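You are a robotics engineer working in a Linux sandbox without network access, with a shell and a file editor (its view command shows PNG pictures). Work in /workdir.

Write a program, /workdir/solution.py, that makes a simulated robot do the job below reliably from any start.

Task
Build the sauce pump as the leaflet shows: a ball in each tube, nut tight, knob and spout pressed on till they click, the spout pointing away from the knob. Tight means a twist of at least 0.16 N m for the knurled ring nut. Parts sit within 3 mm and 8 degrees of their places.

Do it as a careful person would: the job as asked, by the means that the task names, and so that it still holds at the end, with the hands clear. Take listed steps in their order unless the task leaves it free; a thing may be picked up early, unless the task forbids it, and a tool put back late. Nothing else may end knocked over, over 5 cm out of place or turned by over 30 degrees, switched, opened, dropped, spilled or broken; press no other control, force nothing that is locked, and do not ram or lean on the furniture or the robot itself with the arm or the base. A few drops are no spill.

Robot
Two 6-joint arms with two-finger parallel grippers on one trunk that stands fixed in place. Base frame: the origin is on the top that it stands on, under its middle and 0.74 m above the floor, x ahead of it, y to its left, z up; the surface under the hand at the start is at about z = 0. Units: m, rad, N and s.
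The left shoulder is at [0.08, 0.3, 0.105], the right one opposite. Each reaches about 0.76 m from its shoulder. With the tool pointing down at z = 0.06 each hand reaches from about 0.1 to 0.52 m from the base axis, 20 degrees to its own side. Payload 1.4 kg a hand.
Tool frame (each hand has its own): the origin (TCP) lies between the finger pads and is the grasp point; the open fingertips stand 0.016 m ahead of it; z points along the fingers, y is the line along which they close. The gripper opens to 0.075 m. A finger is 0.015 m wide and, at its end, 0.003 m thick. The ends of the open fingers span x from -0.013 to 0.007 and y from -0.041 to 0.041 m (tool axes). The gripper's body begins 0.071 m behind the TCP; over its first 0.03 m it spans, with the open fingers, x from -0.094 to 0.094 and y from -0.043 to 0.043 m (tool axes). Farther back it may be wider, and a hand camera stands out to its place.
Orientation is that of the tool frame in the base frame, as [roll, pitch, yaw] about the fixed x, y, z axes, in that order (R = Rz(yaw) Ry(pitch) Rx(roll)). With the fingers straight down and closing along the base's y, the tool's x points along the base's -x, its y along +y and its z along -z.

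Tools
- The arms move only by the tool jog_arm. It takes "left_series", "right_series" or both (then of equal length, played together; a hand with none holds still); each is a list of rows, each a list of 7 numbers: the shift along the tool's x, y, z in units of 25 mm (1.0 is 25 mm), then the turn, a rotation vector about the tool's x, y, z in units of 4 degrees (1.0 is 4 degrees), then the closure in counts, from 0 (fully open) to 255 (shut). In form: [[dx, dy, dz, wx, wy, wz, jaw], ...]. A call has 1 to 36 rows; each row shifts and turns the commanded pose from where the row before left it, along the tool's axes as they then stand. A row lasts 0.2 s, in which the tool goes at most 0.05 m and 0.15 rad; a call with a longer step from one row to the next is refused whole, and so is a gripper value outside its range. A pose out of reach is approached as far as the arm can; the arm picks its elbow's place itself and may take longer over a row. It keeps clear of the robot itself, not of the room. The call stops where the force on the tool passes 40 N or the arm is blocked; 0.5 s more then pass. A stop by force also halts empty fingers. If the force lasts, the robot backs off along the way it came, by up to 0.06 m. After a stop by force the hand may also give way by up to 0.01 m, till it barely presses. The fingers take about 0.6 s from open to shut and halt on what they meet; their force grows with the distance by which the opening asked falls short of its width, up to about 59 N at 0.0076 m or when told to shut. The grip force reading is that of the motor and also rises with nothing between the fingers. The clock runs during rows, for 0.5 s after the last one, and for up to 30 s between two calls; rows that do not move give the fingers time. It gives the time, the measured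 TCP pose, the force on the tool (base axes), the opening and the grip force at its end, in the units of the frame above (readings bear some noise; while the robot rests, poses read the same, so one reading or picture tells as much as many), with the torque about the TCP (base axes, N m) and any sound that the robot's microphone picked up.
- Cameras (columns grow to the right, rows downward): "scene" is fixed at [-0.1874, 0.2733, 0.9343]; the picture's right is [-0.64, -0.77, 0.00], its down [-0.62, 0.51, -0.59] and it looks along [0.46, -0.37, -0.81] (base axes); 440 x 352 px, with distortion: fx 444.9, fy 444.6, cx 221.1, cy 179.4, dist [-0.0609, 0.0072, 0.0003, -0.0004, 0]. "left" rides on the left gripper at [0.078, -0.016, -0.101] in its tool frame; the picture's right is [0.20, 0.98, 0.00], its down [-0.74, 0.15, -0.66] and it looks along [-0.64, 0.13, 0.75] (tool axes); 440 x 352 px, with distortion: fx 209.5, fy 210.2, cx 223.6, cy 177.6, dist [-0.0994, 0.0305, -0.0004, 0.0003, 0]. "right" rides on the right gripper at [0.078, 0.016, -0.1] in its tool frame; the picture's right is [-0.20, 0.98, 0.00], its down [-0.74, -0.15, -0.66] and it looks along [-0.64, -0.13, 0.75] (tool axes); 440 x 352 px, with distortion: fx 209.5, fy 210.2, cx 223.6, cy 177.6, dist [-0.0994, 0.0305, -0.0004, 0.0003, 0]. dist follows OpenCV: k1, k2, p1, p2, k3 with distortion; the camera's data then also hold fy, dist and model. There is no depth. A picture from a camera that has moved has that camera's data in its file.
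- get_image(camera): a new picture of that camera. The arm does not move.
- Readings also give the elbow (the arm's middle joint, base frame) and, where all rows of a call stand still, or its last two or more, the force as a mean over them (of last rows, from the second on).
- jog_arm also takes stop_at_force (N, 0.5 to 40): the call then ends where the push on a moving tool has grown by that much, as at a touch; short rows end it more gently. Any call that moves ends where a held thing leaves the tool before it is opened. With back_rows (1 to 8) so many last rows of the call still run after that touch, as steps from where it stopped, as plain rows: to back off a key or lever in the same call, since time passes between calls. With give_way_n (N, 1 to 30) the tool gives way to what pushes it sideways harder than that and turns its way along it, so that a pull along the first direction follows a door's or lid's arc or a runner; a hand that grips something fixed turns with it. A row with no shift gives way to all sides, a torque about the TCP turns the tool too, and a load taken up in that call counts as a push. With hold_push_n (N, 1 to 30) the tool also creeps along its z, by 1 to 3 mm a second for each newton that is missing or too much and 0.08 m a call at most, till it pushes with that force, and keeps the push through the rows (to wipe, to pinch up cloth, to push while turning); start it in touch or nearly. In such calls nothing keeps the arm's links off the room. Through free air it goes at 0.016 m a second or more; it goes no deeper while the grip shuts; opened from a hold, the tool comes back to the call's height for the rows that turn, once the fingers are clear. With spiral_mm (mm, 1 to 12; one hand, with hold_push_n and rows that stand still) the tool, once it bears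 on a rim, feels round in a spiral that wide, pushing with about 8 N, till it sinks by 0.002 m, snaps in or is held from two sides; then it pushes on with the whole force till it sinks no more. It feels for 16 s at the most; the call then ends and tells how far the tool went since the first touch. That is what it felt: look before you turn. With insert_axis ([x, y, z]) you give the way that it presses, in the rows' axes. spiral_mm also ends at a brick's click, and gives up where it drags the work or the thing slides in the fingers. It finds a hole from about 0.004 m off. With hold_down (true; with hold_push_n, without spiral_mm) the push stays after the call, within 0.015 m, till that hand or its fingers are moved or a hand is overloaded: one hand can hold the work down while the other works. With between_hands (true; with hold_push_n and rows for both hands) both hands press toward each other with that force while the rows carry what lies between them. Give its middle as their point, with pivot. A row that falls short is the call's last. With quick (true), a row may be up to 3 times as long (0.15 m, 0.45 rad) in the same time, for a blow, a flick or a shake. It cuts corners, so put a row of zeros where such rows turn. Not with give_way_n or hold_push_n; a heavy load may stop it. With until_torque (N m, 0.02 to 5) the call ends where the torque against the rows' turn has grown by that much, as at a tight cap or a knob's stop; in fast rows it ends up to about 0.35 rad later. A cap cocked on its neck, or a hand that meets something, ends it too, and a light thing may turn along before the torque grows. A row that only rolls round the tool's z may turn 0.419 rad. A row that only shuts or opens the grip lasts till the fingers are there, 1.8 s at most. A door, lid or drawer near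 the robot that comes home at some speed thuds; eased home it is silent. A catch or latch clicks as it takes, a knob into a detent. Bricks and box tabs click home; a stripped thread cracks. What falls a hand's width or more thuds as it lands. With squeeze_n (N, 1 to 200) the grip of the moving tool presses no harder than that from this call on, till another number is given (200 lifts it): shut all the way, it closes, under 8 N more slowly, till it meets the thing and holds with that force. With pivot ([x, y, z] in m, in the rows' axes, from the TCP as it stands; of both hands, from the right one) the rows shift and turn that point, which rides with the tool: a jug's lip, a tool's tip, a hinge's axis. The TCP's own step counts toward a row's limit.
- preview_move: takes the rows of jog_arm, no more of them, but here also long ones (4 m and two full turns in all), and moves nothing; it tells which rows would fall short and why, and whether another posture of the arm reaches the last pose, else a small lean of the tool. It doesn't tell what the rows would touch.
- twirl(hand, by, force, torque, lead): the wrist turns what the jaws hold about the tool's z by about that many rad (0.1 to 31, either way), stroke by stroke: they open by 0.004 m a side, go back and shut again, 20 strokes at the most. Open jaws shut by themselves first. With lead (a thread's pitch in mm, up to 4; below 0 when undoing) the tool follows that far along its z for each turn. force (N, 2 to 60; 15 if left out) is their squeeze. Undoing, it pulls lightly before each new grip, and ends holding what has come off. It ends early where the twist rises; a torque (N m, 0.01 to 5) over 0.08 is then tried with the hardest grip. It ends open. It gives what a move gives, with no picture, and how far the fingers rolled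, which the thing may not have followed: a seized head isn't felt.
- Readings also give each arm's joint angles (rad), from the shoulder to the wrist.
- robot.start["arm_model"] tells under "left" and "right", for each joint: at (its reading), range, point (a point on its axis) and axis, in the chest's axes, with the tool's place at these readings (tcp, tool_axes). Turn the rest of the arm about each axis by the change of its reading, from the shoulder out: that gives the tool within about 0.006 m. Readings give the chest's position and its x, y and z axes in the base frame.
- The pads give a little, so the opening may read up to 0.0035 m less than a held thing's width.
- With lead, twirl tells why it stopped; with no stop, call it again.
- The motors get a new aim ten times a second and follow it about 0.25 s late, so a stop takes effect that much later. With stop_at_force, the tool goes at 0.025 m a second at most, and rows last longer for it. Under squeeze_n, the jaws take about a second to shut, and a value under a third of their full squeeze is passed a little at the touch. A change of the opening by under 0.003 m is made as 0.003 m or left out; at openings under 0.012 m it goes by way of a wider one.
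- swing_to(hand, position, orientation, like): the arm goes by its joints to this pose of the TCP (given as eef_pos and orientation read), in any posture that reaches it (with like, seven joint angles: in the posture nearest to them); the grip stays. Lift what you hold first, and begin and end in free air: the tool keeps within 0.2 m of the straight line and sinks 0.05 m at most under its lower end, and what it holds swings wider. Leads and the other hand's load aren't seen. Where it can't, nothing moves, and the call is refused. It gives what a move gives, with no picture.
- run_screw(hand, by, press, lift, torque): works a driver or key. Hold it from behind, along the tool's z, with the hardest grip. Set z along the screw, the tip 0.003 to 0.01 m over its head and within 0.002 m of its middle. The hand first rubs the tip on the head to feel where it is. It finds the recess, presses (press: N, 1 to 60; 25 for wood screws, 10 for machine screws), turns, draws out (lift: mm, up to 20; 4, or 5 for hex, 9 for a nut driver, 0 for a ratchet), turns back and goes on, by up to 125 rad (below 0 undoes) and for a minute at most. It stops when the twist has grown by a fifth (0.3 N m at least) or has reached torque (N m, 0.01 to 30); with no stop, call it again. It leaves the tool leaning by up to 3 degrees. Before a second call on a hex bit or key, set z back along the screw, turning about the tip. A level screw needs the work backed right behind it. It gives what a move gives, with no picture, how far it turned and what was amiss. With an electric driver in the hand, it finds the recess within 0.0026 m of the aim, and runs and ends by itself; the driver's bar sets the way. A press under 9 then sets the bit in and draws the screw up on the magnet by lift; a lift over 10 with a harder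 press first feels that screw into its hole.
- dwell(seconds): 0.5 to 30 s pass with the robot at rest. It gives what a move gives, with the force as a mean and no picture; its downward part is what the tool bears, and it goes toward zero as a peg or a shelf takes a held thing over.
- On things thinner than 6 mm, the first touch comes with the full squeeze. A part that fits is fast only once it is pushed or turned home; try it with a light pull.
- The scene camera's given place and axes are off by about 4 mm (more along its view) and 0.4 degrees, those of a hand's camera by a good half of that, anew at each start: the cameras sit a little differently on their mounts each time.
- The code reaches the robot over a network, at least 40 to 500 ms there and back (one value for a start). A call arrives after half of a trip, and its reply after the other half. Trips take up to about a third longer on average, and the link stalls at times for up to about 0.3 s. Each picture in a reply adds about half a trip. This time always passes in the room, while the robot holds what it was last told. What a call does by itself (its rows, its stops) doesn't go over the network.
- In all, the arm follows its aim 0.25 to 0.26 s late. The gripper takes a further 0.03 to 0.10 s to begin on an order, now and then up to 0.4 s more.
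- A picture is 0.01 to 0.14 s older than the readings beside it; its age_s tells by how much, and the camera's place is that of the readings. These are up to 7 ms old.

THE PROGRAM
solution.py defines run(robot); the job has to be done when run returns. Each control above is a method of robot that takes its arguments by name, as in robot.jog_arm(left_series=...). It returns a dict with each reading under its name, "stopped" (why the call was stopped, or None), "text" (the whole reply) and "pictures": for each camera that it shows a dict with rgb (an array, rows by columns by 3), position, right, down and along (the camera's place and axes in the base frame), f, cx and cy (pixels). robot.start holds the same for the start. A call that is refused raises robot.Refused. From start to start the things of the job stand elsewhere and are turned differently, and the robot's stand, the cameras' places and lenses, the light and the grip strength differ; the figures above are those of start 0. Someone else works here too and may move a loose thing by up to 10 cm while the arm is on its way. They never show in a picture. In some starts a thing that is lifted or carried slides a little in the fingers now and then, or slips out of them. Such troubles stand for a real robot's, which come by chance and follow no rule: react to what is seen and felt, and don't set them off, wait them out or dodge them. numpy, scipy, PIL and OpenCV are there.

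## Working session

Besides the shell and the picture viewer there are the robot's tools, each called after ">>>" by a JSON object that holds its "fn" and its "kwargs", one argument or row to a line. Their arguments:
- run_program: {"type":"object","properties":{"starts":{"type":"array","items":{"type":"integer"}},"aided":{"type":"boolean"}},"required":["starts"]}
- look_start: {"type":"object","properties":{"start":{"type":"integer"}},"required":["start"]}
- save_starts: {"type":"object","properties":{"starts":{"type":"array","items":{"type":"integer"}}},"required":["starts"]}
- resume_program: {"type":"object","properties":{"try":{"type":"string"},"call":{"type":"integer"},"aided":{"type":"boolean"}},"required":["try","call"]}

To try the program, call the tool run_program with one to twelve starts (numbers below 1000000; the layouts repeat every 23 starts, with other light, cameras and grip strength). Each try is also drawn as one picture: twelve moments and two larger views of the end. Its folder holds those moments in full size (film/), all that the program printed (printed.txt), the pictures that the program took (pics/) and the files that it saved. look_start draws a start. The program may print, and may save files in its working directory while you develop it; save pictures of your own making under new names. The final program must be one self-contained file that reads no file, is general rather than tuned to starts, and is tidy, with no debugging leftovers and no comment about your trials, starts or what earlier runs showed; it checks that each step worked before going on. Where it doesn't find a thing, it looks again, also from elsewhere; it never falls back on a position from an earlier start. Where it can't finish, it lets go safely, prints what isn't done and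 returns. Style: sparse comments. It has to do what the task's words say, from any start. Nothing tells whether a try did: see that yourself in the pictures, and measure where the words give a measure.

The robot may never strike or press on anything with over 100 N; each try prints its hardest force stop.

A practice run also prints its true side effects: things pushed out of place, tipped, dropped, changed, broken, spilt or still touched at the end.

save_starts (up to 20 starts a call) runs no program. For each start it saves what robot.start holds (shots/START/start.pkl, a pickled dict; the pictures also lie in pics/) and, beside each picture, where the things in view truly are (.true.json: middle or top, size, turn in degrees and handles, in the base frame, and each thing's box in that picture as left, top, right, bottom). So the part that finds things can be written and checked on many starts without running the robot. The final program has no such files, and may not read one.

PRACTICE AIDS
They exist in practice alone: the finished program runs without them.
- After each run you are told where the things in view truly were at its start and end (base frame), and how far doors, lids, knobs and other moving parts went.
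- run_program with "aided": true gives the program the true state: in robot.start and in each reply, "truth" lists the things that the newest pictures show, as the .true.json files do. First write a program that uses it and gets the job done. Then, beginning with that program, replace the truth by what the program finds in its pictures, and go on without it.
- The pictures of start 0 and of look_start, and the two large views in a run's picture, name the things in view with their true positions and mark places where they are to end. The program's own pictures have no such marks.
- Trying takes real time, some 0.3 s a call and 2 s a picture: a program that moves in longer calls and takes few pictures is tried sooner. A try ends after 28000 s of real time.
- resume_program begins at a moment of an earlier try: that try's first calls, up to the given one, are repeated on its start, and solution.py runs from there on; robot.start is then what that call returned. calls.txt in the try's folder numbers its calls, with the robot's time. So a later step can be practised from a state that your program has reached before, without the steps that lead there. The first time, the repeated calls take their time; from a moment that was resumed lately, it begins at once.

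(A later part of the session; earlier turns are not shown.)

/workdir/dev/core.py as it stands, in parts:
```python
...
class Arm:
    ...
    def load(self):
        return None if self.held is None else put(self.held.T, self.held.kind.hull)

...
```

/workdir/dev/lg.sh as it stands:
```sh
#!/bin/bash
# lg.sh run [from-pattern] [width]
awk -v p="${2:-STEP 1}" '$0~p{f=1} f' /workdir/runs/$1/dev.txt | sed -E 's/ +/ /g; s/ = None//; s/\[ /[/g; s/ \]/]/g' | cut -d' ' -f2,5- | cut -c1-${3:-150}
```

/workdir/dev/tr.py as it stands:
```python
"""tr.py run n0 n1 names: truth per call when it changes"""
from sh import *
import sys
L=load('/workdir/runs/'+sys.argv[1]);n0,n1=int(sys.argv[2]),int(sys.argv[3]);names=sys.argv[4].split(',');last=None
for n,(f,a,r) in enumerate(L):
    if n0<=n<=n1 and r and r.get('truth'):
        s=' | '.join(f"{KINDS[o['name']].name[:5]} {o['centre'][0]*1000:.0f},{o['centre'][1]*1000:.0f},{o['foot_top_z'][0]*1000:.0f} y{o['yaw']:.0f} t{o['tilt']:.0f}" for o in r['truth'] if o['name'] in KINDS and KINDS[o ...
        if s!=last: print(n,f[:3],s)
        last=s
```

```bash
cd /workdir && cat src/40_arm.py src/70_room.py
```

```text
# ---------------------------------------------------------------- the arms

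LINKS = np.array([0.02, 0.264, 0.245, 0.06, 0.074, 0.1663, 0.044])
LOW = np.array([-2.583, -1.535, 0.035, -1.535, 0.035, -2.059])
HIGH = np.array([3.019, 2.059, 3.054, 1.535, 3.106, 2.059])
STIFFNESS = np.array([80.0, 80, 80, 10, 10, 10])
FRICTION = np.array([5, 6, 9, -7, -6.5, 6.5]) / 1000  # as lag in rad; the signs make a shake cancel at the tool
SHAKE = np.geomspace(3.5, 1.5, 7) * (-1) ** np.arange(7)
SWEEP = np.array([0.4, 0.45, 0.4, 0.25, 0.2, 0.1])  # roughly how far the hand goes per rad of each joint
OPEN = 0.075

# How far the true arm may be from its readings. The last two change as it moves.
DOUBTS = dict(zero=[0.01, 0.015, 0.02, 0.06, 0.025, 0.035], flex=[0.002, 0.003, 0.01], play=[0.002] * 3 + [0.005] * 3,
              links=[0.0015] * 7, base=[0.02] * 3 + [0.015] * 3, mount=[0.002] * 3 + [0.003] * 3,
              drift=[0.002] * 3 + [0.003] * 3, slack=[0.001] * 3 + [0.003] * 3)
DOUBT = np.concatenate(list(DOUBTS.values()))
SLOT = {name: slice(end - len(v), end)
        for (name, v), end in zip(DOUBTS.items(), np.cumsum([len(v) for v in DOUBTS.values()]))}

# Sections of a finger from its root to its tip: z, back and front x, thickness, gap to the pad's plane.
FINGER = np.array([[-66, -50, 13, 20, 3], [-55, -41, 7.8, 23.3, 3.5], [-18, -30.5, 7.8, 7.7, 0], [16, -7, 5.2, 2.3, 0]])


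def finger_rings(swell):
    rings = capped([np.array([[f + swell, g, z], [f + swell, t + swell, z], [b - swell, min(t, 8) + swell, z],
                              [b - swell, 0, z]]) + [0, 0, swell] for z, b, f, t, g in FINGER])
    return rings, (rings * [1, -1, 1])[:, ::-1]


def finger_balls():
    balls = []
    for z in (14.5, 11, 7, 3, -1, -6, -11, -17, -24, -32, -41, -51, -60):
        back, front, thick = (np.interp(z, FINGER[:, 0], FINGER[:, k]) for k in (1, 2, 3))
        r = max(thick / 2, 1.5)
        back = min(back, -11)
        balls += [(x, r, z, r) for x in np.linspace(back + r, front - r, int((front - back) / (2 * r + 1)) + 1)]
    return np.array(balls) / 1000


FINGER_RINGS, FINGER_BALLS = finger_rings(0), finger_balls()
FINGERS, STOUT_FINGERS = ([Shape([rings]) for rings in finger_rings(swell)] for swell in (0, 1.2))
PALM = Shape([block((-94, -45, -104), (4, 45, -66)), block((-78, -34, -205), (-10, 34, -104)),
              block((4, -32, -125), (94, 32, -88))])
PALM_BALLS = np.array([(x, y, z, 9) for x, y, z in grid(np.linspace(-87, -1, 6), np.linspace(-36, 36, 5), [-77, -95])
                       if z > -80 or abs(y) > 30 or abs(x + 44) > 40]
                      + [(-44, 0, z, 37) for z in (-120, -145, -170)]
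                      + [(x, 0, -118, 12) for x in (5, 25, 45, 65)]) / 1000
LIMB = Shape([block((-36, -36, -30), (36, 36, 290))])


def chain(side, q, links=LINKS):
    """The frames of upper arm, forearm, wrist and tool at the joint angles q."""
    q, L = np.moveaxis(q, -1, 0), np.moveaxis(links, -1, 0)
    upper = shift(0.06, 0.3 * side, 0.105) @ about(2, -side * q[0]) @ shift(L[0]) @ about(1, q[1])
    fore = upper @ shift(z=L[1]) @ about(1, q[2])
    wrist = fore @ shift(-L[3], 0, L[2]) @ about(1, q[3])
    hand = wrist @ shift(z=L[4]) @ about(0, -side * (q[4] - np.pi / 2)) @ about(2, -side * q[5])
    return upper, fore, wrist, hand @ shift(L[6], 0, L[5])


def joints(side, T):
    """The joint angles at which the tool reads T; nan where it is out of reach."""
    w = put(T, np.array([-LINKS[6], 0, -LINKS[5]])) - [0.06, 0.3 * side, 0.105]
    heading = np.arctan2(w[..., 1], w[..., 0])
    M = about(2, -heading) @ T
    pitch = (np.arctan2(M[..., 0, 2], M[..., 2, 2]) + np.pi / 4) % (2 * np.pi) - np.pi / 4
    swing = -np.arcsin(np.clip(M[..., 1, 2], -1, 1))
    roll = yaw(about(0, -swing) @ about(1, -pitch) @ M)
    x, h = size(w[..., :2]) - LINKS[0] - LINKS[4] * np.sin(pitch), w[..., 2] - LINKS[4] * np.cos(pitch)
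    a, b = LINKS[1], np.hypot(LINKS[2], LINKS[3])
    bend = (x * x + h * h - a * a - b * b) / (2 * a * b)
    bend = np.arccos(np.where(abs(bend) < 1, bend, np.nan))
    q2 = np.arctan2(x, h) - np.arctan2(b * np.sin(bend), a + b * np.cos(bend))
    q3 = bend + np.arctan2(LINKS[3], LINKS[2])
    return np.stack([-side * heading, q2, q3, pitch - q2 - q3, np.pi / 2 - side * swing, -side * roll], -1)


def leeway(q):
    """How far the joints are from their stops, from a straight elbow and from a folded wrist."""
    room = np.minimum(q - LOW - [0, 0, 0.45, 0, 0.3, 0], HIGH - q - [0, 0, 0.2, 0, 0.3, 0]).min(-1)
    return np.nan_to_num(room, nan=-1.0)


def weight_torques(q):
    wrist = 1.5 * np.sin(q[..., 1:4].sum(-1)) * np.sin(q[..., 4])
    fore = q[..., 1] + q[..., 2]
    elbow = wrist + 4.6 * np.sin(fore) - 1.1 * np.cos(fore)
    return np.stack([elbow + 8 * np.sin(q[..., 1]), elbow, wrist], -1)


def seen_pose(picture):
    axes = np.c_[picture["right"], picture["down"], picture["along"]]
    return pose(picture["position"], Rotation.from_matrix(axes).as_matrix())


class Arm:
    """One arm: its calibration, and a drive that makes up for the friction and softness of its joints."""

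    def __init__(self, robot, name):
        self.robot, self.name, self.side = robot, name, 1.0 if name == "left" else -1.0
        self.errors = np.zeros(len(DOUBT))
        self.way, self.bias, self.travelled = np.zeros(6), np.zeros(6), np.zeros(6)
        self.held, self.jaw, self.heard, self.q = None, 0.0, "", None
        self.read(robot.start)
        self.goal = self.aim = self.q
        self.trail = []
        self.aim_known, self.usable, self.parked, self.first_view = False, False, False, None
        self.mount = inv(chain(self.side, self.q)[3]) @ seen_pose(robot.start["pictures"][name])

    def read(self, reply):
        turn = Rotation.from_euler("xyz", reply[self.name + "_orientation"]).as_matrix()
        self.now_at(joints(self.side, pose(reply[self.name + "_eef_pos"], turn)))
        self.width = reply[self.name + "_gripper_width"]
        self.listen(reply)

    def listen(self, reply):
        self.heard += " ".join(line for line in reply["text"].splitlines() if line.startswith("heard"))

    def now_at(self, q):
        if self.q is not None:
            self.travelled += abs(q - self.q)
            self.way = np.clip(self.way + (q - self.q) / 0.005, -1, 1)
        self.q = q

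    def frames(self, q, errors=None, way=0.0):
        e = self.errors if errors is None else errors
        true = q + e[..., SLOT["zero"]] + e[..., SLOT["drift"]] + e[..., SLOT["slack"]] + e[..., SLOT["play"]] * way
        true[..., 1:4] += e[..., SLOT["flex"]] * weight_torques(q)
        foot = shift(0.06, 0.3 * self.side)
        base = nudge(foot, e[..., SLOT["base"]]) @ inv(foot)
        return [base @ T for T in chain(self.side, true, LINKS + e[..., SLOT["links"]])]

    def tool(self, errors=None):
        return self.frames(self.q, errors, self.way)[3]

    def eye(self, errors=None):
        """The camera in the tool frame."""
        return nudge(self.mount, (self.errors if errors is None else errors)[..., SLOT["mount"]])

    def solve(self, T, exact=True, way=0.0):
        """The joint readings at which the tool truly is at T."""
        foot = shift(0.06, 0.3 * self.side)
        rough = foot @ inv(nudge(foot, self.errors[SLOT["base"]]))
        want = joints(self.side, rough @ T)
        q = want - self.errors[SLOT["zero"]]
        for _ in range(2 * exact):
            q = q + want - joints(self.side, rough @ self.frames(q, way=way)[3])
        return q

    def balls(self, q, opening):
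        """Spheres that cover the arm at the joint readings q: centres, radii and how many belong to the fingers."""
        upper, fore, wrist, tool = self.frames(q)
        finger = FINGER_BALLS + [0, opening / 2, 0, 0]
        hand = np.vstack([finger, finger * [1, -1, 1, 1], PALM_BALLS, [*put(self.mount, -0.009 * UP), 0.021]])
        along = np.linspace(0, 1, 7)[:, None]
        groups = [(tool, hand), (wrist, np.array([[0, 0, 0, 0.04], [0, 0, 0.04, 0.036], [0.045, 0, 0.074, 0.04]])),
                  (fore, along * [0, 0, 0.21, 0] + [-0.055, 0, 0.02, 0.038]),
                  (upper, along * [0, 0, 0.264, 0] + [0, 0, 0, 0.048])]
        centres = np.concatenate([put(T, b[:, :3]) for T, b in groups], -2)
        return centres, np.concatenate([b[:, 3] for _, b in groups]), 2 * len(finger)

    def opening(self):
        return OPEN * (1 - self.jaw / 255)

    def load(self):
        return None if self.held is None else put(self.held.T, self.held.kind.hull)

    def fingers(self, shapes=FINGERS):
        return [(shape, shift(y=sign * self.width / 2)) for shape, sign in zip(shapes, (1, -1))]

    def solids(self):
        upper, fore, _, tool = self.frames(self.q, way=self.way)
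        return ([(shape, tool @ T) for shape, T in self.fingers(STOUT_FINGERS)]
                + [(PALM, tool), (LIMB, upper), (LIMB, fore @ shift(-0.055))])

    def effort(self, q, force, point):
        """How far the joints' aims must lead for a force at a point of the tool frame."""
        P = put(chain(self.side, q[..., None, :] + np.vstack([np.zeros(6), np.eye(6) * 1e-5]))[3], point)
        return ((P[..., 1:, :] - P[..., :1, :]) * np.asarray(force)[..., None, :]).sum(-1) / 1e-5 / STIFFNESS

    def sag(self, q):
        if self.held is None:
            return self.bias
        kind = self.held.kind
        return self.bias + self.effort(q, UP * 9.8 * kind.mass, put(self.held.T, kind.shape.middle))

    def synchronise(self):
        """Learns the commanded pose by naming one. Only in free air."""
        T = chain(self.side, self.q + self.sag(self.q))[3]
        self.read(self.robot.swing_to(hand=self.name, position=T[:3, 3].tolist(),
                                      orientation=Rotation.from_matrix(T[:3, :3]).as_euler("xyz").tolist()))
        self.aim, self.goal, self.aim_known = joints(self.side, T), self.q, True

    def send(self, aims, **options):
        aims = np.vstack([self.aim, np.clip(aims, LOW + 0.005, HIGH - 0.005)])
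        T = chain(self.side, aims)[3]
        step = gap(T[:-1], T[1:])
        pieces = np.maximum(size(step[:, :3]) / 0.046, size(step[:, 3:]) / 0.14).astype(int) + 1
        aims = np.vstack([aims[:1]] + [np.linspace(a, b, n + 1)[1:] for a, b, n in zip(aims, aims[1:], pieces)])
        T = chain(self.side, aims)[3]
        rows = gap(np.eye(4), inv(T[:-1]) @ T[1:]) / np.repeat([0.025, np.radians(4)], 3)
        rows = np.c_[rows, np.full(len(rows), self.jaw)]
        for first in range(0, len(rows), 36):
            reply = self.robot.jog_arm(**{self.name + "_series": rows[first:first + 36].tolist()}, **options)
            self.read(reply)
            if reply["stopped"] or "out of reach" in reply["text"]:
                self.goal = self.aim = self.q
                self.aim_known = False
                raise Trouble(f"the {self.name} arm {reply['stopped'] or 'fell short'}")
        self.aim = aims[-1]

    def drive(self, path, lead=0.0, shake=0.0, settle=False):
        """Goes through the joint readings of path, one a row. A shake frees the joints of their friction."""
        path = np.atleast_2d(path)
        if shake:
            extra = np.outer((-1) ** np.arange(len(path)), FRICTION) * shake
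        else:
            extra = np.clip(np.diff(path, axis=0, prepend=self.goal[None]) / 0.001, -1, 1) * abs(FRICTION)
        aims = path + self.sag(path) + lead
        end = aims[-1] + np.outer(np.r_[SHAKE, 0] if settle else [0], FRICTION)
        self.goal = path[-1]
        self.trail.append(path)
        self.send(np.vstack([aims + extra, end if settle or shake else aims[-1] + extra[-1]]))
        if settle or shake:
            self.way = self.way / 2
            self.travelled += 0.005

    def line(self, T, step=0.012, start=None):
        """The joint readings that take the tool straight to T."""
        start = self.frames(self.goal)[3] if start is None else start
        x = gap(start, T)
        n = int(max(size(x[:3]), size(x[3:]) * 0.15) / step) + 1
        path = self.solve(nudge(start, np.linspace(0, 1, n + 1)[1:, None] * x))
        if (leeway(path) < -0.02).any():
            raise Trouble(f"the {self.name} arm does not reach")
        return path

    def reach(self, T, tolerance=0.001, step=0.012):
        """Goes straight to T, in free air, and makes up for what the joints fall short."""
        self.drive(self.line(T, step), settle=True)
        for _ in range(3):
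            short = self.solve(T, way=self.way) - self.q
            if size(gap(self.tool(), T)[:3]) < tolerance:
                break
            if size(gap(self.frames(self.q)[3], self.frames(self.q + self.bias + short)[3])[:3]) > 0.02:
                raise Trouble(f"the {self.name} hand meets something")
            self.bias = self.bias + 0.7 * short
            self.drive(self.goal, settle=True)

    def retrace(self):
        """Backs out to where the last long move ended."""
        if not self.aim_known:
            self.synchronise()
        if self.trail:
            path = np.vstack(self.trail)[::-1]
            path = path[np.flatnonzero(size((path - path[0]) * SWEEP) < 0.004)[-1]:]
            self.bias = self.bias / 2
            self.drive(np.vstack([path[:-1:2], path[-1]]))
        self.trail = []

    def set_jaw(self, opening, squeeze=None):
        self.jaw = float(np.clip(255 * (1 - opening / OPEN), 0, 255))
        self.send(np.tile(self.aim, (1 if squeeze is None else 2, 1)), **({"squeeze_n": squeeze} if squeeze else {}))


# ---------------------------------------------------------------- moving about

POLE = np.array([[0, 0, 0.01, 0.062], [0, 0, 0.05, 0.045]]
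                + [[0.015 - 0.3 * z, 0, z, 0.028] for z in np.arange(0.08, 0.66, 0.03)])
TALLEST = 0.135


class Room(Belief):
    """Plans moves that keep clear of the things, the furniture and the robot."""

    def all_of(self, kind):
        return [t for t in self.things if t.kind is kind]

    def before_wall(self, P):
        """How far the points are in front of the leaflet's prop, behind which nothing is known."""
        room = np.ones(P.shape[:-1])
        for leaflet in self.all_of(LEAFLET):
            room = 0.09 - (P - leaflet.T[:3, 3]) @ leaflet.T[:3, 1]
        return room

    def ground(self, P):
        height = np.zeros(P.shape[:-1])
        for board in self.all_of(BOARD):
            height += 0.01 * (abs((P - board.T[:3, 3]) @ board.T[:3, :2]) < [0.127, 0.072]).all(-1)
        return height

    def obstacles(self, arm, skip=(), parked=False):
        """A function that gives the clearance of the arm and its load at rows of joint readings."""
        points = [put(t.T, t.kind.points) for t in self.things if t.hand is None and t not in skip]
        tree = cKDTree(np.vstack(points + [[[0, 0, -1]]]), balanced_tree=False)
        other = self.other(arm)
        robot = [POLE] + [[[0.06, 0.3 * a.side, z, 0.05] for z in (0.02, 0.06)] for a in self.arms]
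        if not (parked and other.usable):
            centres, radii, fingers = other.balls(other.q, other.width)
            robot.append(np.c_[centres, np.maximum(radii, 0.01) + 0.025][np.r_[:fingers:9, fingers:len(radii)]])
        robot = np.vstack(robot)
        robot_tree = cKDTree(robot[:, :3])

        def clearance(q, opening=None, load=None, floor=0.0, tips=0.0):
            """floor: a height to stay above. tips: how much nearer to the ground the fingers may come."""
            centres, radii, fingers = arm.balls(q, max(arm.width, arm.opening()) if opening is None else opening)
            is_finger = np.arange(len(radii)) < fingers
            radii = radii + 0.004 * ~is_finger
            shoulder = size(centres[:, -7:, None] - centres[:, None, [0, fingers // 2, -18]]).min((1, 2)) - 0.08
            height = centres[..., 2] - np.maximum(self.ground(centres) - tips * is_finger, np.c_[floor] - tips)
            if load is not None:
                carried = put(arm.frames(q)[3], load)
                centres, radii = np.concatenate([carried, centres], 1), np.r_[np.full(len(load), 0.002), radii]
                height = np.c_[carried[..., 2] - 0.5 * np.c_[floor], height]
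            room = np.minimum(tree.query(centres, distance_upper_bound=0.08)[0], self.before_wall(centres))
            far, i = robot_tree.query(centres[:, :-7], 2, distance_upper_bound=0.15)
            far = (far - np.r_[robot[:, 3], 0][i]).min(2) - 0.008
            room[:, :-7] = np.minimum(room[:, :-7], np.minimum(far, height[:, :-7]))
            return np.minimum((room - radii).min(1), shoulder)

        return clearance

    def route(self, arm, goal):
        """The corners of a short free way through random postures. Away from its ends it stays above all parts."""
        clearance, load = self.obstacles(arm), arm.load()
        nodes = ends = np.array([arm.goal, goal])
        at_ends, tools = clearance(ends, load=load) - 0.002, arm.frames(ends)[3]
        lowest = put(tools, np.zeros((1, 3)) if load is None else load)[..., 2].min(1)

        def margins(q):
            """The clearance at each of the joint readings, unless their nearness to an end excuses it."""
            away = size((arm.frames(q)[3][:, None, :3, 3] - tools[:, :3, 3])[..., :2])
            room = clearance(q, load=load, floor=np.clip((lowest - 0.1 + 1.2 * away).min(1), 0, TALLEST - 0.01))
            room[room >= (at_ends + 0.15 * size((q[:, None] - ends) * SWEEP)).min(1)] = np.inf
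            return np.where(leeway(q) > min(0.02, leeway(ends).min() - 0.01), room, -1)

        def least(a, b):
            q = np.linspace(a, b, int(size((b - a) * SWEEP) / 0.012) + 4)
            rough = margins(q[np.r_[2:len(q):7, -3]]).min()
            return rough if rough < 0.008 else margins(q).min()

        tested = {}
        for stray, margin in ((0, 0.018), (0.12, 0.018), (0.25, 0.015), (0.45, 0.012), (0.3, 0.009), (0.8, 0.009)):
            mix = np.clip(RANDOM.uniform(-0.4, 1.4, (90, 1)), 0, 1)
            q = ends[0] + mix * (ends[1] - ends[0]) + stray * RANDOM.normal([0, -0.9, 0, 0, 0, 0], 0.7, (90, 6))
            if not stray:
                leaned = ends[:, None] - np.outer([0.12, 0.25, 0.45], [0, 1, 0, -0.2, 0, 0])
                q = np.hstack([leaned, arm.solve(shift(z=np.array([0.03, 0.07, 0.12])) @ tools[:, None])]).reshape(-1, 6)
                q = q[np.isfinite(q).all(1)]
            nodes = np.vstack([nodes, q[margins(q) > margin][:18]])
            cost = size((nodes[:, None] - nodes) * SWEEP) + 0.03
            for (a, b), room in tested.items():
                cost[a, b] = cost[b, a] = cost[a, b] * (room > margin)
            for _ in range(130):
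                before, way = dijkstra(cost, indices=0, return_predecessors=True)[1], [1]
                if before[1] < 0:
                    break
                while way[0]:
                    way.insert(0, before[way[0]])
                for a, b in sorted(zip(way, way[1:]), key=min):
                    if (a, b) not in tested:
                        tested[a, b] = least(nodes[a], nodes[b])
                    if tested[a, b] <= margin:
                        cost[a, b] = cost[b, a] = 0
                        break
                else:
                    return nodes[way]
        raise Trouble(f"the {arm.name} arm finds no free way")

    def travel(self, arm, goal, settle=False):
        if not arm.aim_known:
            arm.synchronise()
        corners, path = self.route(arm, goal), []
        speed = 1.0 if arm.held is None else 0.7
        for a, b in zip(corners, corners[1:]):
            rows = int(max(size((b - a) * SWEEP) / 0.05, size(b - a) / 0.15) / speed) + 1
            t = np.linspace(0, 1, rows + 2)[1:]
            path.append(a + np.outer(t - np.sin(2 * np.pi * t) / 14, b - a))
        arm.parked, arm.bias = False, arm.bias / 2
        arm.trail = []
        try:
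            arm.drive(np.vstack(path), settle=settle)
        finally:
            arm.trail = [arm.goal[None]]

    def park(self, arm):
        if arm.usable and not arm.parked:
            q = np.array([self.stance(arm, heading) for heading in (-0.4, 0, 0.4, 0.8)])
            self.travel(arm, q[self.first_clear(arm, q, 0.03) or 0])
            arm.parked = True

    def outlooks(self, arm, targets, near, far, n=1500):
        """Random joint readings that put one of the targets into the clear part of the picture, and the cameras."""
        targets = targets[RANDOM.integers(len(targets), size=n)]
        heading = np.arctan2(targets[:, 1] - 0.3 * arm.side, targets[:, 0] - 0.06)
        a = RANDOM.uniform([-0.7, 1.6, -1, -2], [0.7, 3.3, 1, 2], (n, 4)).T
        camera = about(2, heading + a[0]) @ about(1, a[1]) @ about(0, a[2]) @ about(2, a[3]) @ arm.eye()
        spot = unit(RANDOM.uniform([-0.3, -0.6, 1], [0.3, -0.35, 1], (n, 3))) * RANDOM.uniform(near, far, (n, 1))
        camera[:, :3, 3] = targets - (camera[:, :3, :3] @ spot[..., None])[..., 0]
        q = arm.solve(camera @ inv(arm.eye()), exact=False)
        good = leeway(q) > 0.06
        return q[good], camera[good]

    def first_clear(self, arm, q, margin, floor=0.0):
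        """The index of the first of the joint readings that has this margin, with the other arm parked."""
        clearance = self.obstacles(arm, parked=True)
        for first in range(0, min(len(q), 200), 20):
            good = np.flatnonzero(clearance(q[first:first + 20], load=arm.load(), floor=floor) > margin)
            if len(good):
                return first + good[0]
        return None

    def stance(self, arm, heading, tilt=0.45, reach=0.2, height=0.25):
        """A posture with the hand drawn in over the arm's foot; a positive heading is toward the middle."""
        T = shift(0.06, 0.3 * arm.side) @ about(2, -arm.side * heading) @ shift(reach, 0, height) @ about(1, np.pi - tilt)
        return joints(arm.side, T)
```

```bash
cd /workdir && dev/py - <<'E'
from sh import *
for run,n0,n1 in (('021_start5',57,61),('020_start6',50,64)):
    L=load('/workdir/runs/'+run)
    for n in range(n0,n1+1):
        f,a,r=L[n]
        if f!='jog_arm': continue
        k=[k for k in a if 'series' in k][0];h=k.split('_')[0]
        b=[o for o in r['truth'] if o['name']=='pump body']
        print(n,len(a[k]),{x:a[x] for x in a if x!=k},r[h+'_eef_pos'],r[h+'_gripper_width'],r[h+'_gripper_force'],r[h+'_ft_force'],r['stopped'],b and (b[0]['centre'],b[0]['tilt']),[l for l in r['text'].splitlines() if l.startswith('heard')])
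        if r['stopped']: print(np.array(a[k])[:9].round(2))
    print()
E
grep -l "left the tool" runs/0*/dev.txt
```

```text
57 2 {'squeeze_n': 200} [0.2704, -0.064, 0.1256] 0.0346 58.4 [0.0, -0.4, -0.3] None ([0.248, -0.062, 0.065], 0) []
58 5 {} [0.2681, -0.066, 0.1517] 0.0346 58.1 [-1.9, -2.6, -7.7] None ([0.245, -0.065, 0.091], 1) []
60 22 {} [0.276, -0.0595, 0.2459] 0.0 41.7 [0.3, 0.8, 1.4] stopped in row 7 (right hand): the held thing left the tool; the commanded pose is now the measured one ([0.17, -0.119, 0.019], 91) []
[[ -0.18  -0.03  -0.2   -0.02   0.02   0.01 255.  ]
 [ -0.23  -0.02  -0.31   0.    -0.    -0.   255.  ]
 [ -0.29  -0.02  -0.42   0.    -0.    -0.   255.  ]
 [ -0.34  -0.02  -0.54   0.     0.    -0.   255.  ]
 [ -0.33   0.    -0.61   0.     0.    -0.   255.  ]
 [ -0.28   0.02  -0.61  -0.     0.     0.   255.  ]
 [ -0.2    0.04  -0.54  -0.     0.01   0.   255.  ]
 [ -0.13   0.04  -0.42  -0.     0.01   0.   255.  ]
 [ -0.08   0.04  -0.31  -0.     0.     0.   255.  ]]
61 2 {} [0.2454, 0.3775, 0.2529] 0.0751 0.0 [-0.4, 1.1, 1.7] None ([0.17, -0.119, 0.019], 91) []

51 10 {} [0.1831, -0.0201, 0.1133] 0.056 0.0 [1.2, 1.4, 0.6] None ([0.213, -0.024, 0.065], 0) []
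52 9 {} [0.1808, -0.0193, 0.1161] 0.056 0.0 [-2.6, -1.2, -1.8] None ([0.213, -0.024, 0.065], 0) []
53 9 {} [0.1825, -0.0201, 0.1155] 0.056 0.1 [1.4, 0.6, -1.5] None ([0.213, -0.024, 0.065], 0) []
55 9 {} [0.1831, -0.0218, 0.1159] 0.056 0.0 [-0.5, -0.4, -0.5] None ([0.213, -0.024, 0.065], 0) []
56 9 {} [0.1828, -0.0187, 0.1159] 0.056 0.1 [-1.1, -0.3, -1.9] None ([0.213, -0.024, 0.065], 0) []
58 9 {} [0.1833, -0.0188, 0.117] 0.056 0.1 [-1.8, -1.4, -2.2] None ([0.213, -0.024, 0.065], 0) []
59 9 {} [0.1819, -0.0199, 0.1157] 0.056 0.0 [1.8, 3.5, 2.3] None ([0.213, -0.024, 0.065], 0) []
61 2 {'squeeze_n': 200} [0.1815, -0.0197, 0.1157] 0.0346 55.2 [0.9, 0.2, 0.2] None ([0.213, -0.024, 0.065], 0) []
62 5 {} [0.1805, -0.0228, 0.1389] 0.0346 54.6 [-1.9, -1.8, -6.6] None ([0.21, -0.028, 0.088], 1) []
64 20 {} [0.1694, -0.0455, 0.2238] 0.0 31.6 [2.8, -0.2, -0.5] stopped in row 5 (right hand): the held thing left the tool; the commanded pose is now the measured one ([0.142, 0.069, 0.027], 91) []
[[ -0.01   0.07  -0.41   0.11  -0.39  -0.06 255.  ]
 [ -0.16   0.06  -0.57   0.15  -0.61  -0.11 255.  ]
 [ -0.21   0.08  -0.8    0.21  -0.85  -0.16 255.  ]
 [ -0.22   0.1   -0.9    0.24  -0.96  -0.17 255.  ]
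 [ -0.19   0.09  -0.79   0.21  -0.84  -0.15 255.  ]
 [ -0.13   0.06  -0.56   0.15  -0.6   -0.11 255.  ]
 [ -0.09   0.04  -0.37   0.1   -0.4   -0.07 255.  ]
 [  0.01   0.14  -0.22   0.1    0.16   0.38 255.  ]
 [  0.18   0.17  -0.22   0.06   0.35   0.46 255.  ]]

runs/017_start1/dev.txt
runs/020_start1/dev.txt
runs/020_start3/dev.txt
runs/020_start6/dev.txt
runs/021_start5/dev.txt
```

```bash
cd /workdir && dev/lg.sh 021_start5 "STEP 1" 170 | sed -n '91,200p' | grep -v -E "height|sink" | cut -c1-140; dev/py - <<'E'
from sh import *
L=load('/workdir/runs/021_start5')
for n in (88,89,90,92,93,94,157,159):
    f,a,r=L[n]
    if f!='get_image': print(n,f,r['right_eef_pos'],r['right_orientation'],r['right_joint angles'],r['right_ft_force'],r['text'][:300].splitlines()[:3])
E
```

```text
135 look right body = True body+36/0.5mm
136 set_jaw 0 200 w 34.6
138 look right body nut+63 held T[-72.1 30.9 1.2]l90y90
138 plan body seat = (right T[-30.7 -0.1 73.]l91y76 . 0.000 spare 4) T[-30.7 -0.1 73.]l91y76
138 > lower right spare 4
141 look right body plun+61 spri+26 held T[-72.8 31. 1.6]l91y90
143 reach T[131.9 -173.7 45.2]l171y176 0.002 miss [0.7 0.5 0.9] bias [-3. -9. 1. -6. 3. -4.]
144 look right body = True plun+59 spri+32 body+40/0.1mm held T[-72.4 30.7 9.3]l97y90
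148 reach T[131.9 -173.7 24.1]l171y176 0.002 miss [0.6 -1.8 0.4] bias [4. -13. -3. -11. 8. 6.]
149 look right body = True plun+60 body+40/0.0mm held T[-72.3 30.7 9.3]l97y90
151 > release right 0.056
152 set_jaw 0.056 w 55.6
154 look right body = True croc+42 plun+55 body+54/3.9mm
154 plan body seat = (right T[-30.9 -1.5 116.6]l128y-91 . 0.056 seat 1) T[-30.9 -1.5 116.6]l128y-91
154 > pick right body T[-30.9 -1.5 116.6]l128y-91 . 0.056
156 look right body = True body+54/2.3mm
157 !! reach the right arm fell short
157 TROUBLE the right arm fell short
159 TROUBLE the right arm fell short
161 plan body seat = (right T[-30.9 -1.2 116.4]l128y-91 . 0.056 seat 1) T[-30.9 -1.2 116.4]l128y-91
161 > pick right body T[-30.9 -1.2 116.4]l128y-91 . 0.056
163 look right body = True body+54/1.1mm
164 !! reach the right arm fell short
164 TROUBLE the right arm fell short
166 TROUBLE the right arm fell short
168 plan body seat = (right T[-30.9 -1.2 116.4]l128y-91 . 0.056 seat 1) T[-30.9 -1.2 116.4]l128y-91
168 > pick right body T[-30.9 -1.2 116.4]l128y-91 . 0.056
170 look right body = True body+56/0.7mm
171 !! reach the right arm fell short
171 TROUBLE the right arm fell short
173 TROUBLE the right arm fell short
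173 <run_path>.Trouble: the right arm fell short

88 jog_arm [0.1718, -0.1364, 0.0489] [3.084, 0.22, -2.571] [0.915, -0.305, 0.0, 2.375, 0.846, 1.59, 0.335] [-5.5, -2.4, 7.4] ['time: 262.0', 'left_eef_pos: [0.2453, 0.3776, 0.2504]', 'left_orientation: [3.14, 0.452, -2.742]']
89 jog_arm [0.1724, -0.136, 0.048] [3.087, 0.221, -2.571] [0.916, -0.304, 0.0, 2.377, 0.841, 1.595, 0.337] [-9.8, -3.6, 12.4] ['time: 264.8', 'left_eef_pos: [0.2453, 0.3776, 0.2504]', 'left_orientation: [3.14, 0.452, -2.742]']
90 jog_arm [0.1733, -0.1351, 0.0477] [3.089, 0.22, -2.58] [0.918, -0.297, 0.0, 2.372, 0.84, 1.597, 0.346] [-8.3, -3.9, 13.8] ['time: 267.5', 'left_eef_pos: [0.2453, 0.3776, 0.2503]', 'left_orientation: [3.14, 0.452, -2.742]']
92 jog_arm [0.1733, -0.1355, 0.0458] [3.091, 0.217, -2.576] [0.916, -0.29, 0.0, 2.375, 0.836, 1.597, 0.34] [-9.6, -3.8, 12.3] ['time: 271.0', 'left_eef_pos: [0.2453, 0.3776, 0.2503]', 'left_orientation: [3.14, 0.452, -2.742]']
93 jog_arm [0.1736, -0.1356, 0.0466] [3.086, 0.22, -2.573] [0.911, -0.295, 0.0, 2.377, 0.834, 1.592, 0.333] [-10.9, -3.5, 13.2] ['time: 273.7', 'left_eef_pos: [0.2453, 0.3776, 0.2503]', 'left_orientation: [3.14, 0.452, -2.742]']
94 jog_arm [0.1754, -0.136, 0.0481] [3.096, 0.23, -2.587] [0.915, -0.302, 0.0, 2.375, 0.838, 1.609, 0.349] [-0.8, 0.0, 1.2] ['time: 276.9', 'left_eef_pos: [0.2453, 0.3776, 0.2503]', 'left_orientation: [3.14, 0.45, -2.742]']
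157 jog_arm [0.0374, -0.1498, 0.0422] [-3.021, -0.559, -0.189] [2.34, 0.056, 0.0, 2.353, 1.138, 1.984, -0.562] [-2.7, 1.0, 1.7] ['time: 448.7', 'left_eef_pos: [0.2453, 0.3776, 0.2502]', 'left_orientation: [3.14, 0.45, -2.742]']
159 jog_arm [0.0389, -0.1485, 0.0386] [-3.019, -0.555, -0.181] [2.334, 0.056, 0.0, 2.367, 1.114, 1.988, -0.578] [-4.6, 1.3, 2.8] ['time: 451.1', 'left_eef_pos: [0.2453, 0.3776, 0.2502]', 'left_orientation: [3.14, 0.45, -2.742]']
```

```bash
cd /workdir && dev/lg.sh 021_start7 "STEP 4" 150 | sed -n '1,12p' | cut -c1-140; echo ...; dev/lg.sh 021_start7 "STEP 4" 150 | awk '$1>=191 && $1<=221' | cut -c1-140;  dev/py tr.py 021_start7 160 221 spring,board
```

```text
162 ==== STEP 4 spring
163 plan spring seat = (right T[0. 4.3 45.1]l158y90 . 0.046 seat 5) T[0. 4.3 45.1]l158y90
163 > pick right spring T[0. 4.3 45.1]l158y90 . 0.046
165 look right spring = True boar+45 spri+40/0.8mm
167 reach T[347.1 -495. 76.4]l158y158 0.002 miss [1. -0.8 1.] bias [-2. 3. -5. -2. -3. -2.]
168 look right spring = True boar+60 coll+59 spri+35/0.5mm
170 reach T[354.7 -498. 56.2]l158y158 0.001 miss [0.3 -0.1 -0.3] bias [-5. 4. -7. 0. -4. -6.]
171 look right spring = True boar+68 coll+82 spri+40/0.4mm
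172 set_jaw 0 25 w 25.9
174 look right spring = True boar+72 coll+33 spri+52/0.6mm held T[12.4 -0. 44.4]l158y90
174 plan spring seat = (right T[0. 4.8 45.8]l158y90 . 0.000 seat 5) T[0. 4.8 45.8]l158y90
174 > lower right seat 5
...
191 look right spring leaf+93 boar-22 croc+41 knob+67 lid+57 body+55 plun+38 held T[12.4 -0. 44.4]l158y90
191 !! lower the board has moved
191 TROUBLE the board has moved
192 plan spring seat = (right T[0. 4.8 45.8]l158y90 . 0.000 seat 5) T[0. 4.8 45.8]l158y90
192 > lower right seat 5
194 look right spring leaf+94 croc+42 knob+68 lid+57 body+55 plun+37 held T[12.4 -0. 44.4]l158y90
197 reach T[281.6 -144.4 190.]l159y-151 0.001 miss [-0.2 -0.7 -0.2] bias [2. -4. -5. 3. 5. -0.]
198 look right spring leaf+94 boar-21 croc+45 knob+66 lid+56 body+53 plun+35 held T[12.4 -0. 44.4]l158y90
198 !! lower the board has moved
198 TROUBLE the board has moved
199 plan spring seat = (right T[4.1 -13.6 72.2]l144y97 . 0.000 seat 6) T[4.1 -13.6 72.2]l144y97
199 > lower right seat 6
201 look right spring = False leaf+92 croc+46 knob+65 lid+60 body+58 plun+36 spri-10/2.0mm held T[53.2 4. 50.8]l144y95
205 reach T[293.2 -129.5 216.1]l145y-130 0.001 miss [-0.7 -0.4 -1.3] bias [-8. -4. -7. 4. 0. -9.]
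206 look right spring leaf+92 croc+51 knob+64 lid+57 body+49 plun+34 held T[53.2 4. 50.8]l144y95
209 reach T[296.2 -128.4 228.3]l145y-132 0.001 miss [0.8 0.3 0.6] bias [-8. -6. -5. 3. -2. -7.]
210 look right spring leaf+92 croc+53 knob+63 lid+55 body+49 plun+39 held T[62.7 6.1 58.7]l144y94
212 reach T[307.3 -119.3 224.8]l152y-129 0.001 miss [0.9 -0.4 0.4] bias [-9. -6. 0. -0. -3. -11.]
213 look right spring = False leaf+86 croc+49 knob+62 lid+51 body+49 plun+40 spri-7/0.1mm held T[65.4 7.9 56.8]l151y96
213 > sink right seat 6 0.018 0.003
213 height right seat 6 = 0.030
214 height right seat 6 = 0.019
214 sink right seat 6 0.018 0.003 = True
214 > sink right seat 6 0 0.006
214 height right seat 6 = 0.019
215 height right seat 6 = 0.005
216 height right seat 6 = 0.001
216 sink right seat 6 0 0.006 = True
216 > release right 0.034
217 TEXT None ['heard: thud']
217 set_jaw 0.034 w 33.9
218 > peer .
220 look right leaf+95 croc+62 lid+42 body+48 plun+49 nut+65 coll+79
220 truth crock [0.305, -0.122] [0.0, 0.11] y-137 t0 | body [0.304, -0.123] [0.008, 0.138] y44 t0 | ball [0.282, -0.145] [0.021, 0.04] y108 
220 ==== STEP 5 plunger
221 plan plunger seat = (right T[1.7 -0. 101.]l150y-0 . 0.032 seat 11) T[1.7 -0. 101.]l150y-0
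221 > pick right plunger T[1.7 -0. 101.]l150y-0 . 0.032
160 jog sprin 357,-500,10 y179 t0 | board 338,-378,0 y-96 t0
173 jog sprin 357,-500,38 y179 t1 | board 338,-378,0 y-96 t0
175 jog sprin 281,-141,152 y-130 t1 | board 338,-378,0 y-96 t0
178 jog sprin 282,-143,149 y-131 t2 | board 338,-378,0 y-96 t0
181 jog sprin 282,-142,149 y-131 t2 | board 338,-378,0 y-96 t0
195 jog sprin 283,-143,139 y-130 t2 | board 338,-378,0 y-96 t0
196 jog sprin 281,-144,140 y-130 t2 | board 338,-378,0 y-96 t0
197 jog sprin 282,-142,142 y-131 t2 | board 338,-378,0 y-96 t0
199 jog sprin 281,-142,148 y-130 t2 | board 338,-378,0 y-96 t0
200 jog sprin 296,-127,173 y-112 t13 | board 338,-378,0 y-96 t0
202 jog sprin 296,-122,164 y-112 t12 | board 338,-378,0 y-96 t0
203 jog sprin 297,-125,165 y-112 t13 | board 338,-378,0 y-96 t0
204 jog sprin 296,-123,167 y-111 t13 | board 338,-378,0 y-96 t0
205 jog sprin 298,-124,168 y-112 t13 | board 338,-378,0 y-96 t0
207 jog sprin 301,-126,178 y-113 t13 | board 338,-378,0 y-96 t0
208 jog sprin 302,-124,180 y-114 t13 | board 338,-378,0 y-96 t0
209 jog sprin 300,-125,178 y-114 t13 | board 338,-378,0 y-96 t0
211 jog sprin 310,-117,178 y-111 t6 | board 338,-378,0 y-96 t0
212 jog sprin 309,-117,176 y-111 t6 | board 338,-378,0 y-96 t0
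214 jog sprin 312,-118,165 y-111 t7 | board 338,-378,0 y-96 t0
215 jog sprin 312,-119,151 y-111 t6 | board 338,-378,0 y-96 t0
216 jog sprin 312,-119,146 y-111 t7 | board 338,-378,0 y-96 t0
217 jog sprin 315,-127,24 y-64 t0 | board 338,-378,0 y-96 t0
```

```bash
cd /workdir && dev/lg.sh 021_start6 "STEP 4" 150 | awk '$1<=200' | grep -v -E "height|sink" | cut -c1-130;  dev/py tr.py 021_start6 125 200 spring | awk 'NR%2==1' | cut -c1-60 | paste - - 
```

```text
120 ==== STEP 4 spring
121 plan spring seat = (right T[1.1 4.1 45.1]l158y75 . 0.046 seat 14) T[1.1 4.1 45.1]l158y75
121 > pick right spring T[1.1 4.1 45.1]l158y75 . 0.046
123 look right spring = True leaf+78 boar+55 spri+49/0.5mm
124 reach T[524.1 -349.9 65.7]l157y172 0.002 miss [0.7 -0.3 1.7] bias [0. -0. -0. 0. -0. 0.]
125 look right spring = True leaf+70 boar+53 spri+51/0.2mm
126 reach T[532.6 -351.1 45.3]l157y172 0.001 miss [-0.2 0.4 -0.] bias [0. -0. -0. 0. -0. 0.]
127 look right spring = True spri+42/0.4mm
128 set_jaw 0 25 w 25.5
130 look right spring = True boar+55 spri+46/0.4mm held T[13.1 -0.3 42.4]l158y76
130 plan spring seat = (right T[1.1 3.8 44.2]l158y75 . 0.000 seat 14) T[1.1 3.8 44.2]l158y75
130 > lower right seat 14
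132 look right spring = True leaf+95 croc+72 knob+63 body+53 plun+49 nut+38 spri+30/0.2mm held T[12.9 -0.4 42.4]l158y76
136 reach T[115.5 -128.4 186.7]l158y-103 0.001 miss [-0. -0.5 -0.3] bias [1. -1. -11. 7. -4. -0.]
137 look right spring leaf+94 croc+73 knob+64 lid+31 body+54 plun+48 nut+33 held T[12.9 -0.4 42.4]l158y76
139 reach T[116.4 -124.7 198.8]l165y-102 0.001 miss [-0.5 0. -0.2] bias [-1. 2. -14. 9. -2. -2.]
140 look right spring leaf+94 croc+79 knob+62 lid+37 body+63 plun+49 nut+53 held T[14.8 -0.1 54.3]l165y76
141 reach T[116.5 -123.8 196.8]l158y-100 0.001 miss [-0.8 -0.5 -0.5] bias [-1. 2. -14. 9. -2. -2.]
142 look right spring leaf+94 croc+76 knob+60 lid+36 body+56 plun+55 nut+46 held T[21.3 2.1 49.8]l158y79
154 reach T[117.4 -121.7 193.5]l145y-99 0.001 miss [-0.1 -0.3 -0.4] bias [-1. 2. -14. 9. -2. -2.]
155 look right spring leaf+94 croc+86 knob+59 lid+43 body+55 plun+48 nut+45 held T[31.4 4.5 40.]l145y81
156 reach T[116.7 -122.3 193.4]l145y-99 0.001 miss [-1. 0.4 -0.7] bias [-1. 2. -14. 9. -2. -2.]
157 look right spring leaf+95 croc+86 knob+52 lid+44 body+55 plun+47 nut+48 held T[31.4 4.5 40.]l145y81
157 !! reach the right arm does not reach
157 TROUBLE the right arm does not reach
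158 plan spring seat = (right T[-2.9 -9.6 63.4]l177y76 . 0.000 spare 81) T[-2.9 -9.6 63.4]l177y76
158 > lower right spare 81
160 look right spring croc+57 body+66 plun+70 held T[6.7 1.5 63.8]l177y76
162 reach T[205.4 -29.3 88.7]l165y-24 0.002 miss [0.6 0.7 1.4] bias [2. -5. -2. 6. -0. 1.]
163 look right spring = True croc+38 body+63 plun+69 spri+35/1.0mm held T[-1.9 0.7 65.5]l166y77
165 reach T[205.9 -29.6 68.8]l166y-24 0.002 miss [1.5 0.4 0.7] bias [1. -7. -6. 8. -1. -3.]
166 look right spring = True croc+36 body+60 plun+70 spri+35/0.7mm held T[-2.1 0.6 66.1]l166y77
168 > release right 0.046
169 set_jaw 0.046 w 46.4
171 look right spring = False croc+55 body+47 plun+67 nut+36 spri-0/0.0mm
171 TROUBLE the spring has moved
171 > look_over spring T[218.6 -36.5 0.]l0y-101
173 look right spring = False croc+90 lid+52 body+37 plun+61 nut+54 spri-4/2.2mm
173 look_over spring T[218.6 -36.5 0.]l0y-101 = False
173 > locate spring . (. 0.130)
173 best_guess spring . spring (. 0.130) = (0.508 0.403 T[212.3 -14.4 16.8]l97y-119 0.100)
173 plan spring seat = (right T[0.1 -6.4 43.6]l135y-89 . 0.046 seat 0) T[0.1 -6.4 43.6]l135y-89
173 > pick right spring T[0.1 -6.4 43.6]l135y-89 . 0.046
175 look right spring = True croc+71 body+55 plun+74 nut+62 spri+68/1.1mm
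176 reach T[218.3 -17.2 38.1]l140y151 0.002 miss [-0.7 -0. 1.7] bias [0. -1. -1. 1. -0. -0.]
177 look right spring = True croc+73 plun+41 nut+63 spri+54/0.5mm
181 reach T[206. -10.9 20.3]l138y151 0.001 miss [-1.1 -0.3 -2.2] bias [5. 18. 0. 0. -18. -10.]
182 look right spring = True croc+73 nut+64 spri+38/0.2mm
186 reach T[206. -10.9 20.1]l138y151 0.001 miss [-1.8 -0.1 -2.9] bias [12. 31. 16. -12. -27. -13.]
187 look right spring = True croc+71 nut+68 spri+36/0.2mm
190 !! reach the right hand meets something
190 TROUBLE the right hand meets something
191 plan spring seat = (right T[0.1 -3.9 45.5]l128y91 . 0.046 seat 23) T[0.1 -3.9 45.5]l128y91
191 > pick right spring T[0.1 -3.9 45.5]l128y91 . 0.046
193 look right spring = True croc+58 nut+66 spri+56/1.8mm
197 reach T[219.9 -18.8 34.6]l142y-29 0.002 miss [0.1 0.7 0.3] bias [1. -5. -11. 10. -1. -1.]
198 look right spring = True croc+63 nut+52 spri+49/0.3mm
199 reach T[208.2 -12.3 17.3]l142y-30 0.001 miss [0.4 0.1 0.1] bias [1. -5. -11. 10. -1. -1.]
200 look right spring = True croc+61 nut+54 spri+46/0.2mm

125 get sprin 537,-350,0 y178 t0	129 jog sprin 537,-349,26 y178 t1
133 jog sprin 117,-126,141 y-97 t1	135 jog sprin 116,-126,141 y-96 t1
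138 jog sprin 116,-125,152 y-96 t7	141 jog sprin 119,-121,152 y-95 t3
144 jog sprin 121,-117,138 y-95 t13	146 jog sprin 127,-108,136 y-96 t16
148 jog sprin 127,-105,135 y-96 t17	150 jog sprin 128,-107,136 y-97 t16
152 jog sprin 128,-107,136 y-97 t16	154 jog sprin 121,-115,147 y-97 t12
158 jog sprin 119,-126,147 y-99 t2	161 jog sprin 215,-30,41 y-18 t38
164 jog sprin 214,-33,21 y-19 t38	167 jog sprin 214,-31,22 y-19 t37
169 jog sprin 190,-2,-5 y61 t90	
```

```bash
cd /workdir && dev/lg.sh 021_start9 "STEP 4" 150 | awk '$1<=249' | grep -v -E "height|> sink|look " | cut -c1-110 | head -40;  dev/py tr.py 021_start9 150 249 spring | cut -d' ' -f1,4- | paste - - - - | head -20
```

```text
141 ==== STEP 4 spring
142 plan spring seat = (right T[4.1 1.1 45.1]l158y15 . 0.046 seat 14) T[4.1 1.1 45.1]l158y15
142 > pick right spring T[4.1 1.1 45.1]l158y15 . 0.046
145 reach T[516.1 -403.7 76.]l158y172 0.002 miss [0.4 -0. 1.] bias [0. -0. -0. 0. 0. 0.]
148 reach T[524.3 -404.7 55.7]l158y172 0.001 miss [-0.2 0.1 0.4] bias [1. 1. 2. -7. -1. -1.]
150 set_jaw 0 25 w 25.8
152 plan spring seat = (right T[3.8 1. 45.1]l158y15 . 0.000 seat 15) T[3.8 1. 45.1]l158y15
152 > lower right seat 15
156 reach T[196. -122.3 187.9]l158y-121 0.001 miss [0.2 -0.2 1.1] bias [4. -5. 3. -1. -1. -3.]
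164 sink right seat 15 0.018 0.003 = False
166 reach T[196.1 -122.4 188.]l159y-121 0.001 miss [0.4 -0.7 -0.2] bias [4. -5. 3. -1. -1. -3.]
174 sink right seat 15 0.018 0.003 = False
178 reach T[194.9 -124.6 188.2]l159y-121 0.001 miss [-0.2 0.7 -0.4] bias [2. -5. 0. 0. -2. -2.]
186 sink right seat 15 0.018 0.003 = False
188 reach T[197.1 -120.7 188.3]l159y-121 0.001 miss [1. -0.7 0.2] bias [2. -5. 0. 0. -2. -2.]
190 reach T[197.4 -120.8 188.4]l159y-121 0.001 miss [1.2 0.1 0.4] bias [2. -5. 0. 0. -2. -2.]
192 reach T[197.3 -120.8 188.4]l159y-121 0.001 miss [0.5 0. 0.1] bias [2. -5. 0. 0. -2. -2.]
200 sink right seat 15 0.018 0.003 = False
203 reach T[197.9 -123.7 188.5]l159y-121 0.001 miss [0.2 -0.4 0.5] bias [-4. -7. 5. -1. -4. -7.]
211 sink right seat 15 0.018 0.003 = False
213 reach T[194.2 -121.4 188.5]l159y-121 0.001 miss [-0.2 0.5 0.] bias [-4. -7. 5. -1. -4. -7.]
221 sink right seat 15 0.018 0.003 = False
224 reach T[194.2 -126.2 188.4]l159y-121 0.001 miss [0.7 -0.4 0.] bias [-1. -5. 1. 0. -4. -5.]
232 sink right seat 15 0.018 0.003 = False
237 reach T[198.3 -118.7 188.4]l159y-121 0.001 miss [-0.1 0.7 0.5] bias [-1. -10. 8. -5. -2. -4.]
239 reach T[198. -118.4 188.4]l159y-121 0.001 miss [0.6 0.2 1.] bias [-1. -10. 8. -5. -2. -4.]
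241 sink right seat 15 0.018 0.003 = True
245 sink right seat 15 0 0.006 = True
245 > release right 0.034
246 set_jaw 0.034 w 34.0
247 > peer .
249 truth crock [0.23, -0.119] [0.0, 0.11] y179 t0 | body [0.23, -0.12] [0.008, 0.138] y-1 t0 | ball [0.199, -
249 ==== STEP 5 plunger

150 528,-407,10 y147 t0	151 530,-407,38 y147 t0	153 201,-121,150 y-151 t1	155 200,-120,144 y-152 t1
156 197,-120,144 y-151 t0	158 198,-121,137 y-151 t2	159 198,-121,137 y-152 t2	160 199,-123,137 y-152 t2
161 199,-124,137 y-152 t2	162 200,-123,137 y-152 t2	163 198,-121,137 y-152 t2	164 199,-122,137 y-153 t2
165 198,-122,148 y-153 t2	166 197,-121,144 y-153 t2	168 198,-123,137 y-153 t3	170 199,-123,137 y-153 t3
171 199,-124,137 y-154 t3	172 199,-123,137 y-154 t3	173 197,-125,137 y-154 t4	174 198,-124,137 y-155 t4
175 198,-123,147 y-154 t3	176 196,-123,143 y-155 t4	177 195,-126,143 y-155 t4	178 196,-126,144 y-155 t4
180 197,-124,137 y-155 t3	182 197,-125,137 y-155 t3	183 196,-125,137 y-155 t4	184 196,-124,137 y-155 t3
185 196,-126,137 y-155 t4	186 196,-125,137 y-155 t4	187 195,-124,147 y-155 t4	188 196,-119,144 y-155 t4
190 198,-122,144 y-155 t4	192 198,-120,144 y-155 t4	194 198,-121,136 y-155 t4	197 198,-122,136 y-156 t5
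198 198,-123,136 y-155 t5	199 197,-123,136 y-156 t5	200 198,-121,136 y-156 t5	201 197,-121,147 y-155 t5
202 198,-123,146 y-156 t5	203 199,-124,144 y-156 t5	205 198,-125,137 y-156 t5	208 199,-125,137 y-156 t5
210 200,-126,137 y-156 t5	211 200,-125,137 y-156 t5	212 199,-125,147 y-156 t5	213 195,-121,145 y-156 t5
215 196,-122,136 y-156 t5	216 196,-123,136 y-156 t5	217 197,-123,136 y-156 t5	218 197,-124,136 y-156 t5
219 197,-123,136 y-156 t5	220 196,-124,136 y-156 t5	222 197,-122,147 y-156 t5	223 195,-128,143 y-156 t6
224 194,-126,144 y-156 t6	225 194,-126,145 y-156 t6	226 195,-125,136 y-156 t5	227 195,-126,137 y-156 t5
228 196,-126,137 y-156 t5	229 195,-126,136 y-156 t5	230 196,-126,137 y-156 t5	231 195,-128,137 y-156 t5
232 196,-127,137 y-156 t5	233 195,-126,147 y-156 t5	234 200,-119,144 y-157 t6	235 197,-118,146 y-156 t6
236 200,-120,147 y-157 t6	237 200,-120,144 y-156 t5	239 198,-119,144 y-157 t5	241 198,-119,135 y-156 t6
242 200,-117,123 y-157 t10	243 200,-117,120 y-157 t10	244 200,-117,120 y-157 t9	246 198,-120,40 y-160 t0
```

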